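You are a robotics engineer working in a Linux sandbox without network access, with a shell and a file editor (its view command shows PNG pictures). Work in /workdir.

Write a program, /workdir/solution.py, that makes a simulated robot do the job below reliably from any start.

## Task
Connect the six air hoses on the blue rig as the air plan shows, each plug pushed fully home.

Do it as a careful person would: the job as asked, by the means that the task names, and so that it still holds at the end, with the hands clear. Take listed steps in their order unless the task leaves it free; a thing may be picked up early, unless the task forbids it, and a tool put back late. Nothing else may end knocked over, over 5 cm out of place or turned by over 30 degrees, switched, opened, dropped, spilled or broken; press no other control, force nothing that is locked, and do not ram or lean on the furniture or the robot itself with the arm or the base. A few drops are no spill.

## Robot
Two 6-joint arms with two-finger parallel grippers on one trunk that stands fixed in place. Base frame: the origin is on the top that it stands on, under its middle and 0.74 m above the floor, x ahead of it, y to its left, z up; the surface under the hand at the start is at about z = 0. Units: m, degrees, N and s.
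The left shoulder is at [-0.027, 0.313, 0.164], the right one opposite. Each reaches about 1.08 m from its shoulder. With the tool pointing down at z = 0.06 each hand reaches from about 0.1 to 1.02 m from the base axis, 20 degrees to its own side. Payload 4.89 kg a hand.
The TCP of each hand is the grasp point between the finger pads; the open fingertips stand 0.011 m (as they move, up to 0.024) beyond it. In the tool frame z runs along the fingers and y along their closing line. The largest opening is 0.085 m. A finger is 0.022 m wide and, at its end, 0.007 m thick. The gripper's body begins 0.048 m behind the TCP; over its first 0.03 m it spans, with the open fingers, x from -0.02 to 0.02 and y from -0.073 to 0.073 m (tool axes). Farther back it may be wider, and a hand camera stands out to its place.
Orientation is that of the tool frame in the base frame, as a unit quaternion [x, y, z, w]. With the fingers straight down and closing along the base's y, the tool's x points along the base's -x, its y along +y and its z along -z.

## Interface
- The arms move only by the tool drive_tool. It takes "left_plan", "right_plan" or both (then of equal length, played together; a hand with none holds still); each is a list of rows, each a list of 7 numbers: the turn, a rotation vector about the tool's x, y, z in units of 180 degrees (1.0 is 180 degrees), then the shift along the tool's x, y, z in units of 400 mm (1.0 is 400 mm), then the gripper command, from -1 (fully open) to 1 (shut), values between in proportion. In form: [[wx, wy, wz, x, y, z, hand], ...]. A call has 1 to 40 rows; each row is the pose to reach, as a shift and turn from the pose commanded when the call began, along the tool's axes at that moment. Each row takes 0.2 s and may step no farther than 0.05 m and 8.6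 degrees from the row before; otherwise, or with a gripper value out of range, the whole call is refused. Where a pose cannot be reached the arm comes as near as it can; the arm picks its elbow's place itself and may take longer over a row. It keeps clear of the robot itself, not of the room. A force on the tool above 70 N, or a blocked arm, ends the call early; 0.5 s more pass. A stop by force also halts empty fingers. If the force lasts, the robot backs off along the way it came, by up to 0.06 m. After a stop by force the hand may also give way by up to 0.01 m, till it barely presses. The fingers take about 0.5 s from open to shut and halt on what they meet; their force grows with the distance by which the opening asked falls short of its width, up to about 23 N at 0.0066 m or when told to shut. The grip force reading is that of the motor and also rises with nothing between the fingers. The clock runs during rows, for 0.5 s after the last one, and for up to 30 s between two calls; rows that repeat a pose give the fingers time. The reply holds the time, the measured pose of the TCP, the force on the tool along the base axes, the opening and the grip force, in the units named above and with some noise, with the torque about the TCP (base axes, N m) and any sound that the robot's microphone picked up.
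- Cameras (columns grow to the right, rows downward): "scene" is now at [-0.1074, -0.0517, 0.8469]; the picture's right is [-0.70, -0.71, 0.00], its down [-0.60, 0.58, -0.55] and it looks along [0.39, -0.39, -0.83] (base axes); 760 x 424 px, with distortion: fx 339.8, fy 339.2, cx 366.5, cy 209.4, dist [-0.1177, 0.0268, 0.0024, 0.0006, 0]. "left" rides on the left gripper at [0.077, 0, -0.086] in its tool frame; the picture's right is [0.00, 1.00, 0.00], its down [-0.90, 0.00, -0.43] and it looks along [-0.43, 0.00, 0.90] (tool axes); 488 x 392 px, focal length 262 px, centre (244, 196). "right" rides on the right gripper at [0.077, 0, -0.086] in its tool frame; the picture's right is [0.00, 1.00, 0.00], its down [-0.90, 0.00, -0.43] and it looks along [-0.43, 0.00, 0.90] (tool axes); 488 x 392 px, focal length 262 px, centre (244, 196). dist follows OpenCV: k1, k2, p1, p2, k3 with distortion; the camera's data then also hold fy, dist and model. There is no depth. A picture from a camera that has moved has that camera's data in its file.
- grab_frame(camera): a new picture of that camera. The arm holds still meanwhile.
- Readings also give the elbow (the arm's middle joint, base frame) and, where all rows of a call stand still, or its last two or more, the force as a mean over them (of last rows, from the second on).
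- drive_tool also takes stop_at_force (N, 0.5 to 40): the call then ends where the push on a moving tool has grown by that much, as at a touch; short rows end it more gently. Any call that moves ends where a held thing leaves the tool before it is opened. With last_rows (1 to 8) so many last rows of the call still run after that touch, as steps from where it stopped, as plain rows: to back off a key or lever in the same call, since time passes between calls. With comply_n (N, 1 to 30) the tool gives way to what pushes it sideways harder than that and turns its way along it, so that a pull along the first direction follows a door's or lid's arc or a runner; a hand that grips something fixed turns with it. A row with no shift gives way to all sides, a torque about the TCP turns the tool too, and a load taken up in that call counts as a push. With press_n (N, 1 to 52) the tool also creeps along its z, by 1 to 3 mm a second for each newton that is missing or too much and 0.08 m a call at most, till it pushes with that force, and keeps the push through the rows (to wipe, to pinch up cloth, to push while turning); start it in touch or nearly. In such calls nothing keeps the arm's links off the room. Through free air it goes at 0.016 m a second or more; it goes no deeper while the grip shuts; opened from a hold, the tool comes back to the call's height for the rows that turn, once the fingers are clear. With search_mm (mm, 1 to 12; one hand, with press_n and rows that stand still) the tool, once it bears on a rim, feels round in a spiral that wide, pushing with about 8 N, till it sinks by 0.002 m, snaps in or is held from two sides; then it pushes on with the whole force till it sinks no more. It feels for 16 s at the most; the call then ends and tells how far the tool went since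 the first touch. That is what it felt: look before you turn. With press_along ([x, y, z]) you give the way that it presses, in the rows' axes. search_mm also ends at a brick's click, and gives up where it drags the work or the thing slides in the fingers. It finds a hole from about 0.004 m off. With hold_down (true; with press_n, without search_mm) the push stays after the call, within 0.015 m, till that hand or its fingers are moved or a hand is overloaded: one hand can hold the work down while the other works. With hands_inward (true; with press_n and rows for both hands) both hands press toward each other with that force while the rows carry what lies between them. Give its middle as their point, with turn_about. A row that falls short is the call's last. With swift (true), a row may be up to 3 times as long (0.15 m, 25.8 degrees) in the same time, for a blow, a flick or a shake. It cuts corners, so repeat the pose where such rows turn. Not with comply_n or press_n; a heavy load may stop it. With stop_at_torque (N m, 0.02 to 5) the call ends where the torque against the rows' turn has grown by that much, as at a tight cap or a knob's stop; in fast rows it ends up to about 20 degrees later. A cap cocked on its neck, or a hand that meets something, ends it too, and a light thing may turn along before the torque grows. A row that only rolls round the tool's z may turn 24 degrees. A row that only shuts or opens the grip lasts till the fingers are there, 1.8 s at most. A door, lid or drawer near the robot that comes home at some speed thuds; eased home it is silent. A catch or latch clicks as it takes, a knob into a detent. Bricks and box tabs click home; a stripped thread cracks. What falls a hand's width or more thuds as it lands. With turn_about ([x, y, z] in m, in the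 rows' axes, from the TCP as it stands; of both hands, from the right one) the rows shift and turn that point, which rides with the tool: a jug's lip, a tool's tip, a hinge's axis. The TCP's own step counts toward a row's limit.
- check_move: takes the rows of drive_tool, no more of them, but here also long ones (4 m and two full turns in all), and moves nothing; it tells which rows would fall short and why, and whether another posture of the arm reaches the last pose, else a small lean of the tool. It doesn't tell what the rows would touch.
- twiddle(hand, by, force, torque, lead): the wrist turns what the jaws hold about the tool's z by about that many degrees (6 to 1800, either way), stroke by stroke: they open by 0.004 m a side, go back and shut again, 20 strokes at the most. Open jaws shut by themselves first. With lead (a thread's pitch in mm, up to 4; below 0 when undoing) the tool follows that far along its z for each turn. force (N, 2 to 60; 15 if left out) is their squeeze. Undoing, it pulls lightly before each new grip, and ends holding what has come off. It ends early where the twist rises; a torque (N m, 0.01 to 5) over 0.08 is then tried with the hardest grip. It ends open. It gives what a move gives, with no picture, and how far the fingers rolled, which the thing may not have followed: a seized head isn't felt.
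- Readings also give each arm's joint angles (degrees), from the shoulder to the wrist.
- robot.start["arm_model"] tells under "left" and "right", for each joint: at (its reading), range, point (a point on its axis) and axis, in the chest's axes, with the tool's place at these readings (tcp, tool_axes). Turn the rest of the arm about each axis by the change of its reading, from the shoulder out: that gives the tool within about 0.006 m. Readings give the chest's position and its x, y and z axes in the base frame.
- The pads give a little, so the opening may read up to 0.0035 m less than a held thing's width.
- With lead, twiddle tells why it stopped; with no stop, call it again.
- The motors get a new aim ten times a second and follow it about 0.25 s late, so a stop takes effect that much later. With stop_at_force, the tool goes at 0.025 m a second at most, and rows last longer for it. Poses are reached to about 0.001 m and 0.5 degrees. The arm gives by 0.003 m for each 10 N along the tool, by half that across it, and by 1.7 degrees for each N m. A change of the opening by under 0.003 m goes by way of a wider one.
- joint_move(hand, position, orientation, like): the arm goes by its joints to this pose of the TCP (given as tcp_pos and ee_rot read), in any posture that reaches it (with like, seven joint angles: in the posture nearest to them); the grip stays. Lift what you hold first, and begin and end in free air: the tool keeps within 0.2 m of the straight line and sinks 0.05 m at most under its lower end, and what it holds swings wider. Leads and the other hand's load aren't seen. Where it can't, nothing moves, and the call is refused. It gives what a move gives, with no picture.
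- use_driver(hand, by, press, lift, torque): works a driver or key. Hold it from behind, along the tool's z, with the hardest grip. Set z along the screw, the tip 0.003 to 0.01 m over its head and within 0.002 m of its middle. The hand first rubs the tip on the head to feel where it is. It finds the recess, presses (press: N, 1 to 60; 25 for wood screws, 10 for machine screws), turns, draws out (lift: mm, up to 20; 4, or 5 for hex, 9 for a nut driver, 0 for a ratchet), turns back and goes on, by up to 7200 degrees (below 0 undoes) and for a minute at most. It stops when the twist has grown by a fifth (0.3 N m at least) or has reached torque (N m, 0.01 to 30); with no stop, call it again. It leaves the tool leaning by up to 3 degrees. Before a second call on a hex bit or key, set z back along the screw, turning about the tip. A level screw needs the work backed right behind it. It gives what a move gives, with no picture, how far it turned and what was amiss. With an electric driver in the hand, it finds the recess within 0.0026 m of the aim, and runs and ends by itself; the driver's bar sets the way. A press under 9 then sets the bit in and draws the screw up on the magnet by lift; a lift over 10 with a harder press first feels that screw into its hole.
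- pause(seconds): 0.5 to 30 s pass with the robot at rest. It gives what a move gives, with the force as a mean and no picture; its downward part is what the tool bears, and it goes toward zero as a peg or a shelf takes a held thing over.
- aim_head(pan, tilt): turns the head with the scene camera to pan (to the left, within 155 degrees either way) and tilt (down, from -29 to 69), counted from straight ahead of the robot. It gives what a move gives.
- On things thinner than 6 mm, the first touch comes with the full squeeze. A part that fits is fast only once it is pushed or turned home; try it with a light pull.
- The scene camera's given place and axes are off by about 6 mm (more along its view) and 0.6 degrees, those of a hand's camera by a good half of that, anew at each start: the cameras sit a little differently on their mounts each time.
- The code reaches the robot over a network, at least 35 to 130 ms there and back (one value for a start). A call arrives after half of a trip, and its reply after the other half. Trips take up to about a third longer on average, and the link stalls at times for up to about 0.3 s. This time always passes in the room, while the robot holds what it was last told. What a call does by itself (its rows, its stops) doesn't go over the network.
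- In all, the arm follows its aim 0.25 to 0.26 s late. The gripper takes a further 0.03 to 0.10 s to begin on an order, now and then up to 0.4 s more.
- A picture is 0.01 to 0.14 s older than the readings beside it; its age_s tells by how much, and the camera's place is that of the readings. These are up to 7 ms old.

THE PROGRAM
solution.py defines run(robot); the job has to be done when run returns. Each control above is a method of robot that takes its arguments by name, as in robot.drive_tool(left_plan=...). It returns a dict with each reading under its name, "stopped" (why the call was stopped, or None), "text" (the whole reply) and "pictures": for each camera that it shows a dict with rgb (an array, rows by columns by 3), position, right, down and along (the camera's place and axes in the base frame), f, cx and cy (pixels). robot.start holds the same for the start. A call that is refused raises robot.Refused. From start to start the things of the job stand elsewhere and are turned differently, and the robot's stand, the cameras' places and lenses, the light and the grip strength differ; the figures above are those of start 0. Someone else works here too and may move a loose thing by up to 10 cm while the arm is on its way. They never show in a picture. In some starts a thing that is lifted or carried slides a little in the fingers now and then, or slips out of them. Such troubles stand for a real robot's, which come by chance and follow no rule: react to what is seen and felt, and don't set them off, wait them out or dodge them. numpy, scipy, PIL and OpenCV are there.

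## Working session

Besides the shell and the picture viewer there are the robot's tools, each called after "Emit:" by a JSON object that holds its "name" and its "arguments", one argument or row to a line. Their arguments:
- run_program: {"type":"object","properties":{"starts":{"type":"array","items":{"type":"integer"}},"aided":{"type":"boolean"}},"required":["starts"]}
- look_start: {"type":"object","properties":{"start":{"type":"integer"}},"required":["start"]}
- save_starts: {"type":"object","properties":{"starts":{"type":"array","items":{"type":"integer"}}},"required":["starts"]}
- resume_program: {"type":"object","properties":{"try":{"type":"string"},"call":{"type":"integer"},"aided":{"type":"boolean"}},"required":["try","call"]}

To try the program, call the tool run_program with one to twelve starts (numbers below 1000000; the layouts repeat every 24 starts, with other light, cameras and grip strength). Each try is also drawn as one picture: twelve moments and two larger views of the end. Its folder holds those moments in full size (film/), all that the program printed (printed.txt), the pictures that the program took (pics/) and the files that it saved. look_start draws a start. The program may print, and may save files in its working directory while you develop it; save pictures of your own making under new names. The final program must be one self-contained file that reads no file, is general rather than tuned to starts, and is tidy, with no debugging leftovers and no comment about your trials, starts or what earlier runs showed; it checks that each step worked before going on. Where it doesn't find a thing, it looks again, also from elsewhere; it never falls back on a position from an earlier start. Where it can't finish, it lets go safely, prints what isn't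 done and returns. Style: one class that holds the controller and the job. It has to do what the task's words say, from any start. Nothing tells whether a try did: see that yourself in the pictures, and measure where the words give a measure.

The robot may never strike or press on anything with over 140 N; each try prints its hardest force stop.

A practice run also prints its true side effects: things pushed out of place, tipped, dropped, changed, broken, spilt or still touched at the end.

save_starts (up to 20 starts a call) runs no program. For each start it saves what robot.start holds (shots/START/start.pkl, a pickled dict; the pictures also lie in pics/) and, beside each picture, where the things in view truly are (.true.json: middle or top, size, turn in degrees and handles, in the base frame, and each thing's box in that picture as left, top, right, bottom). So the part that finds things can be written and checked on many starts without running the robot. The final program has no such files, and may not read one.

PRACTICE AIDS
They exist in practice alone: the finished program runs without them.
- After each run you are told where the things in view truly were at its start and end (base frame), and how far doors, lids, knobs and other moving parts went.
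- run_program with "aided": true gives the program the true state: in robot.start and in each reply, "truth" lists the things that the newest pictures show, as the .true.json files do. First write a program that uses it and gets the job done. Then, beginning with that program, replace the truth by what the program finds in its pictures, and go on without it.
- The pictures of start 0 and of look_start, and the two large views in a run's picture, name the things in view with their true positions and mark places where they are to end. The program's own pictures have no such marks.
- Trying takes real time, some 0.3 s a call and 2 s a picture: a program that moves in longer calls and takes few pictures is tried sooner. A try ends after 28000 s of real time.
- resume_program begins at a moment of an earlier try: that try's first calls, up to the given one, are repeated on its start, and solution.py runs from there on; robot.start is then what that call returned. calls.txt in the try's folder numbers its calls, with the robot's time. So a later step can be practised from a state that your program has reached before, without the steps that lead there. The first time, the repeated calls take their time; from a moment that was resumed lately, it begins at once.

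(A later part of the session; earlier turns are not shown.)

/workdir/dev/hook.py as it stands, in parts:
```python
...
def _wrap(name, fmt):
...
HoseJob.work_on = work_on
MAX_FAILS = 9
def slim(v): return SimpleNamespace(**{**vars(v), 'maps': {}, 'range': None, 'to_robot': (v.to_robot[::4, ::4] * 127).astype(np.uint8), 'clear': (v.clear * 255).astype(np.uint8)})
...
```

```bash
cd /workdir; sed -i 's/^MAX_FAILS = 9/MAX_FAILS = 25/' dev/hook.py
cat >> dev/hook.py <<'EOF'
_wrap('wedged', lambda s, r, *a: str(r))
_wrap('hold_card', lambda s, r, *a: 'F %s %s' % (s.state['left_contact_force'], s.state['right_contact_force']))
_wrap('pull_free', lambda s, r, *a: str(r))
EOF
sh b.sh; cat src/d_plan.py; cat sm.sh lg.sh lf.sh; nproc
```

```text
    # ------------------------------------------------------------------ choosing a grasp

    def arches(self, but=None, berth=0.007):
        """The hoses off the table but one, each as a hindrance."""
        stiffness = 1 + np.linspace(-1, 1, 31) ** 4
        return [hindrance(hose, stiffness * (1 if self.connected(colour) else 3), berth)
                for colour, hose in self.hoses.items() if colour != but]

    def strewn(self, plug):
        """The loose hoses round something that is to be gripped, as a hindrance."""
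        points = np.vstack([np.zeros((0, 3))] + [hose.outline[::2] for hose in self.lying.values()])
        aside = np.linalg.norm(cross(points - plug.middle, plug.along), axis=1)
        distance = np.linalg.norm(points - plug.middle, axis=1)
        points = points[(distance < 0.18) & ((aside > 0.005) | (distance > 0.06))]
        return [hindrance(points, 3)] if len(points) else []

    @staticmethod
    def brushing(hand, q, hoses):
        """For rows of joint angles, a cost for how deeply the hand would push into these hoses."""
        part, centres, radius = arm_spheres(hand, q, GRASP_GAP)
        centres, reach = centres[..., part > 2, :], np.float32(radius[part > 2, None])
        camera = np.float32(1 + 0.7 * (arm_model(GRASP_GAP)[1][part > 2, 6:7] > 0.03))
        depths = [((reach + hose.berth - distances(centres, hose.points)) * camera).max((-2, -3)) * hose.weight for hose in hoses]
        return 30 * sum(depth.max(-1, initial=0) for depth in depths)

    def pose_costs(self, hand, points, rots, hoses, other=None):
        """For rows of poses that the hand passes through: how tight they are; infinite where one isn't possible.

        The other arm counts as parked unless its joint angles are given.
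        """
        q = inverse(hand, points, rots)
        fingertips = points[..., 2] + finger_reach(GRASP_GAP) * rots[..., 2, 2] - 0.012 * np.abs(rots[..., 2, 1])
        usable = ((q >= JOINT_LOW) & (q <= JOINT_HIGH)).all((-1, -2)) & (np.abs(np.diff(q, axis=-2)).max((-1, -2)) < 1)
        usable &= ((fingertips > 0) & (rots[..., 2, 2] < 0.3)).all(-1)
        q, out = q[usable], np.full(usable.shape, np.inf)
        if not usable.any():
            return out
        margins = self.margins(hand, q, GRASP_GAP, other=self.parking[OTHER[hand]] if other is None else other).min(-2)
        cost = 0.5 * ramp(margins[..., 2:9].min(-1), 0.025, 0) + 0.5 * ramp(np.abs(np.sin(q[..., 4])).min(-1), 0.55, 0.3)
        cost += 0.5 * ramp(np.minimum(q - JOINT_LOW, JOINT_HIGH - q).min((-1, -2)), 0.15, 0)
        cost += 0.4 * ramp(margins[..., [1, 10]].min(-1), 0.004, 0)
        free = margins.min(-1) >= 0
        cost[free] += self.brushing(hand, q[free], hoses)
        out[usable] = np.where(free, cost, np.inf)
        return out

    def ground(self, points):
        """The height of the rig or the table under these points."""
        return np.max([box[4] * (box_distance((points - self.rig) * LEVEL - UP, box) < 0) for box in RIG_BOXES], 0)

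    def grasps(self, hand, plug, part, hoses, other=None):
        """The ways in which a hand can go in to grip this part of a plug."""
        spot = plug.middle - 0.035 * (part == "hose") * plug.along
        height = spot[2] - self.ground(spot)
        depths = (0.012, 0.007) if height > 0.015 else (np.clip(height - 0.001, 0.002, 0.006),)
        grips = [(*grip_pose(part, *grip, depth), 0.3 * (depth < depths[0])) for grip in GRIPS[part] for depth in depths]
        at, axes, shallow = map(np.array, zip(*grips))
        frames = frame(plug.along, UP + [1e-3, 0, 0]) @ frame(UP, heading(np.arange(0, 360, 15)))
        way_in = at[:, None] - np.array([[0], [0.035], [LEAD_IN]]) * axes[:, None, :, 2]
        points, rots = plug.shoulder + way_in @ frames.transpose(0, 2, 1)[:, None], frames[:, None] @ axes
        costs = self.pose_costs(hand, points, rots[:, :, None], hoses, other) + shallow
        q = inverse(hand, points[:, :, 0], rots)
        return [SimpleNamespace(cost=costs[i, k], hand=hand, plug=plug, part=part, frame=frames[i], at=at[k], axes=axes[k],
                                q=q[i, k], inward=plug.inward @ frames[i], ready=part != "hose", tried=False, unseen=0)
                for i, k in np.argwhere(np.isfinite(costs))]

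    @remembered
    def fit_table(self, hold, port, second):
        """For each azimuth, the cost of pushing a plug held like this into a port, and the joint angles on the way."""
        home, upright, z = self.port(port, hold.hand), plug_frame(AZIMUTHS), hold.axes[:, 2]
        way = hold.at - np.vstack([np.outer(DESCENT, UP), RELEASE * z, RELEASE * z + 0.07 * unit(UP + z)])
        poses = home + way @ upright.transpose(0, 2, 1), (upright @ hold.axes)[:, None]
        hoses = self.arches(hold.plug.colour)
        hoses += [hindrance(hose_curve(self.port(twin_port(port)), -UP, home, -UP), 1.5)] * second
        costs = self.pose_costs(hold.hand, *poses, hoses) + 0.2 * abs(z[2] - 0.7)
        costs += sum(0.8 * ramp(heading(AZIMUTHS) @ side, 0.7, 1) for name, side in self.blocked if name == port)
        return costs, np.nan_to_num(inverse(hold.hand, *poses))

    @remembered
    def fit_goals(self, hold, helper=None):
        """Where a hand can go to fit its plug, with a helper's hand waiting near.

        The columns are the cost, the plug's side that faces the hose's other port, the port, and each hand's joint angles.
        """
        hand, colour, rows = hold.hand, hold.plug.colour, []
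        for port in self.free_ports(colour):
            costs, way = self.fit_table(hold, port, helper is None)
            usable = np.flatnonzero(costs < costs.min() + 2)
            facing = unit((self.port(twin_port(port)) - self.port(port)) * LEVEL) @ plug_frame(AZIMUTHS)
            if helper is None:
                rows += [(costs[k], facing[k], port, way[k, 0]) for k in usable]
            elif len(usable):
                later = min(np.sort(self.fit_table(usual_hold(hand, colour, "sleeve", grip), twin_port(port), True)[0])[:2].mean()
                            for grip in GRIPS["sleeve"])
                q, waiting = self.waiting_places(helper, port)
                bearings = unit((self.held_pose(helper, q)[0] - self.port(port)) * LEVEL)
                for k in usable[::len(usable) // 15 + 1] if len(q) and np.isfinite(later) else []:
                    apart = arms_apart(hand, way[k, [0, -1], None], GRASP_GAP, q, GRASP_GAP).min(0)
                    total = costs[k] + later + waiting + ramp(apart, 0.05, 0) + ramp(bearings @ heading(AZIMUTHS[k]), 0.1, 0.9)
                    rows += [(total[i], facing[k], port, way[k, 0], q[i])
                             for i in np.argsort(total + 99 * (apart < 0.003))[:8] if apart[i] > 0.003]
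        return [np.array(column) for column in zip(*rows)] or [np.zeros(0), np.zeros((0, 3))]

    def best_fit_goals(self, hold, *helper):
        """The best of those goals. A hose falls over where its bend is turned away from its other port."""
        costs, facing, *columns = self.fit_goals(hold, *helper)
        costs = costs + 0.7 * (hold.inward @ hold.inward - facing @ hold.inward)
        best = np.argsort(costs)[:100]
        return [column[best] for column in (costs, *columns)]

    def fitting_cost(self, hand, colour, hold=None):
        """The least cost of fitting the free plugs of a hose with this hand, the next of them with this hold."""
        helper = [] if self.home(colour) else [usual_hold(OTHER[hand], colour, "stem", (0, 1))]
        holds = [hold] if hold else [usual_hold(hand, colour, "sleeve", grip) for grip in GRIPS["sleeve"]]
        return min(np.append(self.best_fit_goals(hold, *helper)[0], [9, 9])[:2].mean() for hold in holds)

    def clutter(self, option, views):
        """How much of other hoses and plugs shows where the fingers would come down."""
        tips = option.at[2] + finger_reach(GRASP_GAP) * option.axes[2, 2]
        beside = option.plug.shoulder + np.array([(-0.003, y, tips + z) for y in (-0.02, -0.016, -0.012, 0.012, 0.016, 0.02)
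                                                  for z in np.arange(-0.015, 0.016, 0.003)]) @ option.frame.T
        shares = [np.max([sample(self.tint(view, colour), project(view, beside)) for colour in PLAN], 0).mean()
                  for view in views if visible(view, beside).mean() > 0.9]
        return min(shares, default=0.05)

    def misses(self, option):
        """How often a grasp like this one has failed."""
        return sum(old.hand == option.hand and np.linalg.norm(old.plug.middle - option.plug.middle) < 0.012
                   and old.frame[:, 0] @ option.frame[:, 0] > 0.8 for old in self.missed)

    def handles(self, hose):
        """Places along a lying hose, each as the plug that would be gripped there by its hose."""
        found = []
        for k in range(3, len(hose.line) - 3, 2):
            point, along = hose.line[k], hose.ways[k] * (1 if 2 * k > len(hose.line) else -1)
            if point[2] < 0.009:
                point, along = point * LEVEL + WIDTHS["hose"] / 2 * UP, unit(along * LEVEL)
            tail = HOSE_LENGTH * max(k / len(hose.line), 1 - k / len(hose.line))
            if hose.seen[k] > 0.4:
                found.append(plug_at(hose.plugs[0].colour, point + 0.047 * along, along, 0.8 * hose.seen[k], tail=tail))
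        return found

    def choose_pick(self, hands, colour, views):
        """The best way to pick up a hose, or the free end of one; it also settles which hand is to fit the plugs."""
        plugs = [self.loose[colour]] if colour in self.loose else self.lying[colour].plugs
        ideal = {hand: self.fitting_cost(hand, colour) for hand in self.rig_fit}
        for parts in (("sleeve", "stem"), ("sleeve", "stem", "hose")):
            options = []
            for hand, part in product(hands, parts):
                fitter = {"sleeve": hand, "stem": OTHER[hand], "hose": min(ideal, key=ideal.get)}[part]
                if ideal.get(fitter, 9) > min(ideal.values()) + 3:
                    continue
                for plug in plugs + (self.handles(self.lying[colour]) if part == "hose" and colour in self.lying else []):
                    for option in self.grasps(hand, plug, part, self.arches() + self.strewn(plug)):
                        option.fitter, later = fitter, ideal[fitter] + {"sleeve": 1.7 * PASSING, "stem": 0.2, "hose": 2.2 * PASSING}[part]
                        if part == "sleeve":
                            option.ready = self.fitting_cost(hand, colour, option) < later
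                            later = min(later, self.fitting_cost(hand, colour, option))
                        option.cost += later + self.stem_cost(option) + 1 - plug.score + 1.2 * self.misses(option)
                        options.append(option)
            options = sorted(options, key=lambda option: option.cost)[:30]
            for option in options if colour in self.lying else []:
                option.cost += 8 * self.clutter(option, views)
            options.sort(key=lambda option: option.cost)
            best = next((option for option in options if self.lifting(option, option.q) is not None), None)
            if best and best.cost < min(ideal.values()) + 2 * PASSING:
                break
        return best

    @staticmethod
    def stem_cost(option):
        """How much a grip on the stem is in the way of the hand that is to take the sleeve."""
        return (option.part == "stem") * (0.3 * (option.axes[2, 0] < 0) + 0.5 * max(option.axes[2, 2], 0))

    def catches(self, hand, plug, other, twist):
        """The ways for the empty hand to take the plug that the other one offers at these joint angles, best first."""
        colour, giver = plug.colour, self.held[OTHER[hand]]
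        hoses = self.arches(colour, 0.03) + [hindrance(self.hose_to(plug, other), 3)]
        options = self.grasps(hand, plug, "sleeve" if hand == self.fitter else "stem", hoses, other)
        for option in options:
            option.later = self.fitting_cost(hand, colour, option) if hand == self.fitter else 0
            option.cost += option.later + self.stem_cost(option) + self.misses(option)
            option.cost += 0.02 * np.abs(option.q - self.joints(hand)).max() ** 2
        options.sort(key=lambda option: option.cost)
        sides = [option.frame.tobytes() for option in options]
        options = [option for k, option in enumerate(options) if sides[:k].count(sides[k]) < 3 and option.later < 9][:30]
        for option in options:
            starts = [(option, option.q)] + [(giver, other)] * (not self.home(colour))
            starts.sort(key=lambda start: start[0].hand != self.fitter)
            if starts[0][0].hand == self.fitter and all(hold.ready for hold, _ in starts):
                option.cost += min([entry[0] for entry in self.fittings(starts, twist, 8)], default=9) - option.later
        return sorted(options, key=lambda option: option.cost)

    # ------------------------------------------------------------------ choosing where to carry a plug

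    def free_ports(self, colour):
        return [name for name in PLAN[colour] if name not in self.seated]

    def connected(self, colour):
        return not self.free_ports(colour)

    def home(self, colour):
        """The plugs of a hose that are home, each as its shoulder and axes."""
        return [(self.port(name), plug_frame(0)) for name in PLAN[colour] if name in self.seated]

    @staticmethod
    def held_pose(hold, q):
        """The shoulder and axes of a held plug at these joint angles."""
        p, rot = forward(hold.hand, q)
        axes = rot @ hold.axes.T
        return p - axes @ hold.at, axes

    def offered(self, hold, q):
        """The plug that a hand offers to the other: the one it holds if the first is home, else the one that hangs."""
        (shoulder, axes), plug = self.held_pose(hold, q), hold.plug
        if self.home(plug.colour):
            return plug_at(plug.colour, shoulder, axes[:, 2], doubt=0.025, inward=axes @ hold.inward)
        shoulder, along = hanging_from(hold, shoulder, axes)
        return plug_at(plug.colour, shoulder, along, doubt=0.08, inward=side_toward(along, UP, 0.3))

    def hose_to(self, plug, q=None):
        """The curve of a hose from its plug that is home, or else is held at these joint angles, to this one."""
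        ends = self.home(plug.colour) or [self.held_pose(hold, self.joints(hand) if q is None else q)
                                          for hand, hold in self.held.items()]
        return hose_curve(ends[0][0], ends[0][1][:, 2], plug.shoulder, plug.along)

    def strain(self, moves):
        """For holds with rows of joint angles along the first axis: the length of hose needed, and the twist gained."""
        ends = self.home(moves[0][0].plug.colour) + [self.held_pose(hold, q) for hold, q in moves]
        if len(ends) < 2:
            return np.zeros(moves[0][1].shape[:-1]), np.zeros(moves[0][1].shape[1:-1])
        length, angle = hose_strain(*ends)
        return length + HOSE_LENGTH - min(hold.plug.tail for hold, _ in moves), wrap(np.diff(angle, axis=0)).sum(0)

    def move_costs(self, moves, twist, weight):
        """For holds with their joint angles and goals: the cost of going there straight, and the hose's twist then."""
        t = np.linspace(0, 1, 17).reshape((-1,) + (1,) * moves[0][2].ndim)
        length, gained = self.strain([(hold, q + t * (goals - q)) for hold, q, goals in moves])
        travel = sum(np.abs((goals - q) * JOINT_WEIGHT).max(-1) ** 2 for _, q, goals in moves)
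        return 0.04 * travel + weight * (twist + gained) ** 2 + ramp(length.max(0), 0.28, 0.4), twist + gained

    def fittings(self, starts, twist, count):
        """From holds with their joint angles, the fitter's first: so many goals over a port, with that port; best first."""
        if not len(self.fit_goals(*[hold for hold, _ in starts])[0]):
            return []
        costs, ports, *goals = self.best_fit_goals(*[hold for hold, _ in starts])
        costs = costs + self.move_costs([(*start, goal) for start, goal in zip(starts, goals)], twist, 0.15)[0]
        best = np.argsort(costs)[:count]
        if len(starts) == 2:
            own, other = [q + np.linspace(0.1, 0.9, 6)[:, None, None] * (goal[best] - q) for (_, q), goal in zip(starts, goals)]
            costs[best] += ramp(arms_apart(starts[0][0].hand, own, GRASP_GAP, other, GRASP_GAP), 0, -0.06).sum(0) / 3
        return [(costs[k], {hold.hand: goal[k] for (hold, _), goal in zip(starts, goals)}, str(ports[k]))
                for k in best[np.argsort(costs[best])]]

    def poises(self, hold, shoulders, frames, other=None):
        """Of these poses for a held plug, the possible ones: their joint angles and costs."""
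        points, rots = shoulders + frames @ hold.at, frames @ hold.axes
        way = points[:, None] - np.array([[0], [LEAD_IN]]) * rots[:, None, :, 2]
        costs = self.pose_costs(hold.hand, way, rots[:, None], self.arches(hold.plug.colour, 0.02), other)
        q, costs = inverse(hold.hand, points, rots)[np.isfinite(costs)], costs[np.isfinite(costs)]
        solid, soft = self.load_margins(hold, q, False)
        return q[solid > 0.02], (costs + 1.5 * ramp(soft, 0.05, 0))[solid > 0.02]

    @remembered
    def waiting_places(self, hold, port):
        """Where a hand can hold its plug while the other plug of the hose goes down into a port."""
        bearing, out, height, swing, pitch, roll = self.rng.uniform((0, 0.06, 0.13, -70, 0, 0), (360, 0.24, 0.3, 70, 100, 360),
                                                                    (9000, 6)).T
        shoulders = self.port(port) * LEVEL + out[:, None] * heading(bearing) + height[:, None] * UP
        frames = plug_frame(bearing + swing, pitch, roll)
        needed = [hose_strain((self.port(port) + rise * UP, plug_frame(0)), (shoulders, frames))[0] for rise in (0, DESCENT[0])]
        keep = np.max(needed, 0) < hold.plug.tail - 0.045
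        q, costs = self.poises(hold, shoulders[keep], frames[keep])
        best = np.argsort(costs + self.rng.uniform(0, 0.5, len(q)))[:160]
        return q[best], costs[best]

    def showing_places(self, hold):
        """Where a hand can hold its plug so that the other one hangs in the open, best low over the bare table."""
        samples = self.rng.uniform((0.22, -0.35, 0.17, 0, 85, 0), (self.rig[0] + 0.2, 0.35, 0.4, 360, 150, 360), (6000, 6))
        tips, frames = samples[:, :3] - STEM[1] * UP, plug_frame(*samples[:, 3:].T)
        keep = np.min([self.off_rig(tips), self.off_card(tips), off_spheres(tips, self.hose_points(hold.plug.colour)),
                       off_spheres(tips, MAST) - 0.08], 0) > 0.12
        q, costs = self.poises(hold, (samples[:, :3] - hanging_from(hold, 0, frames)[0])[keep], frames[keep])
        shoulders, frames = self.held_pose(hold, q)
        below = shoulders * LEVEL
        bare = np.min([self.off_rig(below), self.off_card(below), off_spheres(below, self.feet()), below[:, 1] - self.rig[1] + 0.45], 0)
        return q, costs + 0.6 * ramp(bare, 0.15, 0) + shoulders[:, 2] - 0.4 + 0.4 * (1 + frames[:, 2] @ hold.inward) ** 2

    def meetings(self, hold):
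        """Goals for a hand at which the other one can take the plug that it offers, best first."""
        hand, seats = hold.hand, [name for name in PLAN[hold.plug.colour] if name in self.seated]
        q, costs = self.waiting_places(hold, *seats) if seats else self.showing_places(hold)
        travel, twists = self.move_costs([(hold, self.joints(hand), q)], self.twist, 0.03)
        costs, found = costs + travel, []
        for k in np.argsort(costs + self.rng.uniform(0, 0.6, len(q)))[:40]:
            options = self.catches(OTHER[hand], self.offered(hold, q[k]), q[k], twists[k])
            if options:
                found.append((costs[k] + np.mean([option.cost for option in options[:3]]) + 1 / len(options), {hand: q[k]}))
            if len(found) == 16:
                break
        return sorted(found, key=lambda entry: entry[0])

    def partings(self, hold):
        """Goals for both hands at which this plug is held where it would hang from the other anyway, best first."""
        keeper, found = self.held[OTHER[hold.hand]], []
        q, costs = self.showing_places(keeper)
        costs = costs + 0.04 * np.abs((q - self.joints(keeper.hand)) * JOINT_WEIGHT).max(-1) ** 2
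        for k in np.argsort(costs)[:16]:
            shoulder = hanging_from(keeper, *self.held_pose(keeper, q[k]))[0] + (0.015 + 0.7 * (keeper.plug.tail - hold.plug.tail)) * UP
            own, total = self.poises(hold, shoulder, plug_frame(*self.rng.uniform(0, (360, 45, 360), (150, 3)).T), q[k])
            if len(own):
                moves = [(hold, self.joints(hold.hand), own), (keeper, self.joints(keeper.hand), q[k, None])]
                total += costs[k] + self.move_costs(moves, self.twist, 0.05)[0]
                found.append((total.min(), {hold.hand: own[total.argmin()], keeper.hand: q[k]}))
        return sorted(found, key=lambda entry: entry[0])

    # ------------------------------------------------------------------ carrying

    def load_margins(self, hold, q, hanging):
        """The free distance of a held plug, and of one that hangs from it, from solid things and from other hoses."""
        shoulder, axes = self.held_pose(hold, q)
        load, width = [shoulder + t * axes[..., 2] for t in (-0.01, 0.012, 0.028)], [0.008] * 3
        if hanging:
            far = hanging_from(hold, shoulder, axes)[0] - STEM[1] * UP
            load, width = load + [shoulder + t * (far - shoulder) for t in (0.5, 0.75, 1)], width + [0.04] * 3
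        load = np.stack(load, -2)
        fixed = np.vstack([self.seated_plugs(hold.hand), MAST] + [self.body(hand)[:4] for hand in HANDS]
                          + [self.body(hand) for hand in HANDS if hand not in self.held])
        solid = np.min([self.off_rig(load), self.off_card(load), load[..., 2], off_spheres(load, fixed)], 0)
        return (solid - width).min(-1), (off_spheres(load, self.hose_points(hold.plug.colour)) - width).min(-1)

    def hose_margin(self, moves):
        """For holds with rows of joint angles: how far their hose is from winding round a hand."""
        plug = moves[0][0].plug
        ends = [(shoulder, axes[..., 2]) for shoulder, axes in self.home(plug.colour) + [self.held_pose(*move) for move in moves]]
        ends += [hanging_from(moves[0][0], *self.held_pose(*moves[0]))]
        curve, margins = hose_curve(*ends[0], *ends[1])[:, 4:-4:2, None], []
        for hold, q in moves:
            part, centres, radius = arm_spheres(hold.hand, q, WIDTHS["sleeve"])
            margins += [(np.linalg.norm(curve - centres[:, None, part > 2], axis=-1) - radius[part > 2]).min((1, 2)),
                        -0.05 * (link_axes(q)[:, 5, 2] - 0.4)]
        return np.min(margins, 0)

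    def carry_margins(self, steps, room):
        """The margins of the arms that hold a hose, of its plugs, and of its length, for rows of their joint angles."""
        moves = [(self.held[hand], q) for hand, q in steps.items()]
        hanging = len(self.free_ports(moves[0][0].plug.colour)) > len(moves)
        columns = [HOSE_LENGTH - 0.025 - self.strain(moves)[0], self.hose_margin(moves) if room else np.ones(len(moves[0][1]))]
        for hold, q in moves:
            solid, soft = self.load_margins(hold, q, hanging)
            columns += [self.margins(hold.hand, q, room=room, other=steps.get(OTHER[hold.hand]), but=hold.plug.colour),
                        solid, soft if room else solid]
        return np.column_stack(columns)

    def lifting(self, hold, q):
        """Steps that raise a plug from these joint angles till it, or one that hangs from it, is clear; None if none do."""
        hand, (shoulder, _), (p, rot) = hold.hand, self.held_pose(hold, q), forward(hold.hand, q)
        outward = unit((p - self.body(hand)[0, :3]) * LEVEL)
        drifts = [heading(180) * 0.45] * int(self.off_card(shoulder) < 0.15) + [0 * outward, 0.2 * outward, -0.3 * outward]
        heights = (0.118, 0.105, shoulder[2] + 0.01) if self.home(hold.plug.colour) else (0.32, 0.22, 0.13, 0.05)
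        for height, drift in product(heights, drifts):
            rise = height - shoulder[2]
            if rise < 0.009:
                return q[None]
            steps = inverse(hand, p + np.linspace(0.008 * UP, rise * (UP + drift), 20), rot[None])
            free = self.clearance(hand, steps, gap=WIDTHS["sleeve"], other=self.parking[OTHER[hand]])
            if free.min() > -0.002 and np.abs(np.diff(steps, axis=0)).max() < 0.5:
                return steps
        return None

    def plan_carry(self, entries):
        """The first of these goals to which there is a way that doesn't wind the hose up, and the steps of that way."""
        for room, turns, count in ((0.015, 120, 3), (0.003, 200, 5), (0.0, 300, 8)):
            for entry in entries[:count]:
                hands = list(entry[1])

                def parted(q):
                    return {hand: q[:, 6 * k:6 * k + 6] for k, hand in enumerate(hands)}

                start, goal = np.concatenate([self.joints(hand) for hand in hands]), np.concatenate(list(entry[1].values()))
                steps = self.route(start, goal, np.tile(JOINT_WEIGHT, len(hands)), lambda q: self.carry_margins(parted(q), room), turns)
                if steps is not None:
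                    twist = self.twist + self.strain([(self.held[hand], q) for hand, q in parted(steps).items()])[1]
                    if abs(twist) < max(4.2, abs(self.twist)) or not room:
                        return entry, parted(steps), twist
        raise Failed("no way to carry the hose on")
for d in /workdir/runs/$(printf %03d $1)_start*; do echo "-- $(basename $d)"; grep "^ !!\|^done\|Error\|MOVE\|force'\] *$\|^CHECK \[.[A-Z0-9]" $d/log.txt | cut -c1-200; done
# usage: lg.sh RUN START [from-pattern]
grep -v "press_n\|stop_at_force': 8} $\|^  File\|^    [a-z~^]\|^Traceback\|^During\|^$\|^     " /workdir/runs/$(printf %03d $1)_start$2/log.txt | cut -c1-${W:-210}
# usage: lf.sh RUN START [lines before]: the failures with what led to them
W=${W:-230} sh /workdir/lg.sh $1 $2 | grep -v "^PRINT\|^ ! \|give_way\|^<run_path\|^Keyboard\|choose_pick" | sed "s/stopped in row//; s/ hand): the force on the tool chang.*/)/; s/{'stop_at_force': \(.*\)}/sf\1/" | grep -B${3:-7} "^ !!\|NOSNAP\|BLOCK\|SHORT\|^CHECK \[.[A-Z0-9]"
2
```

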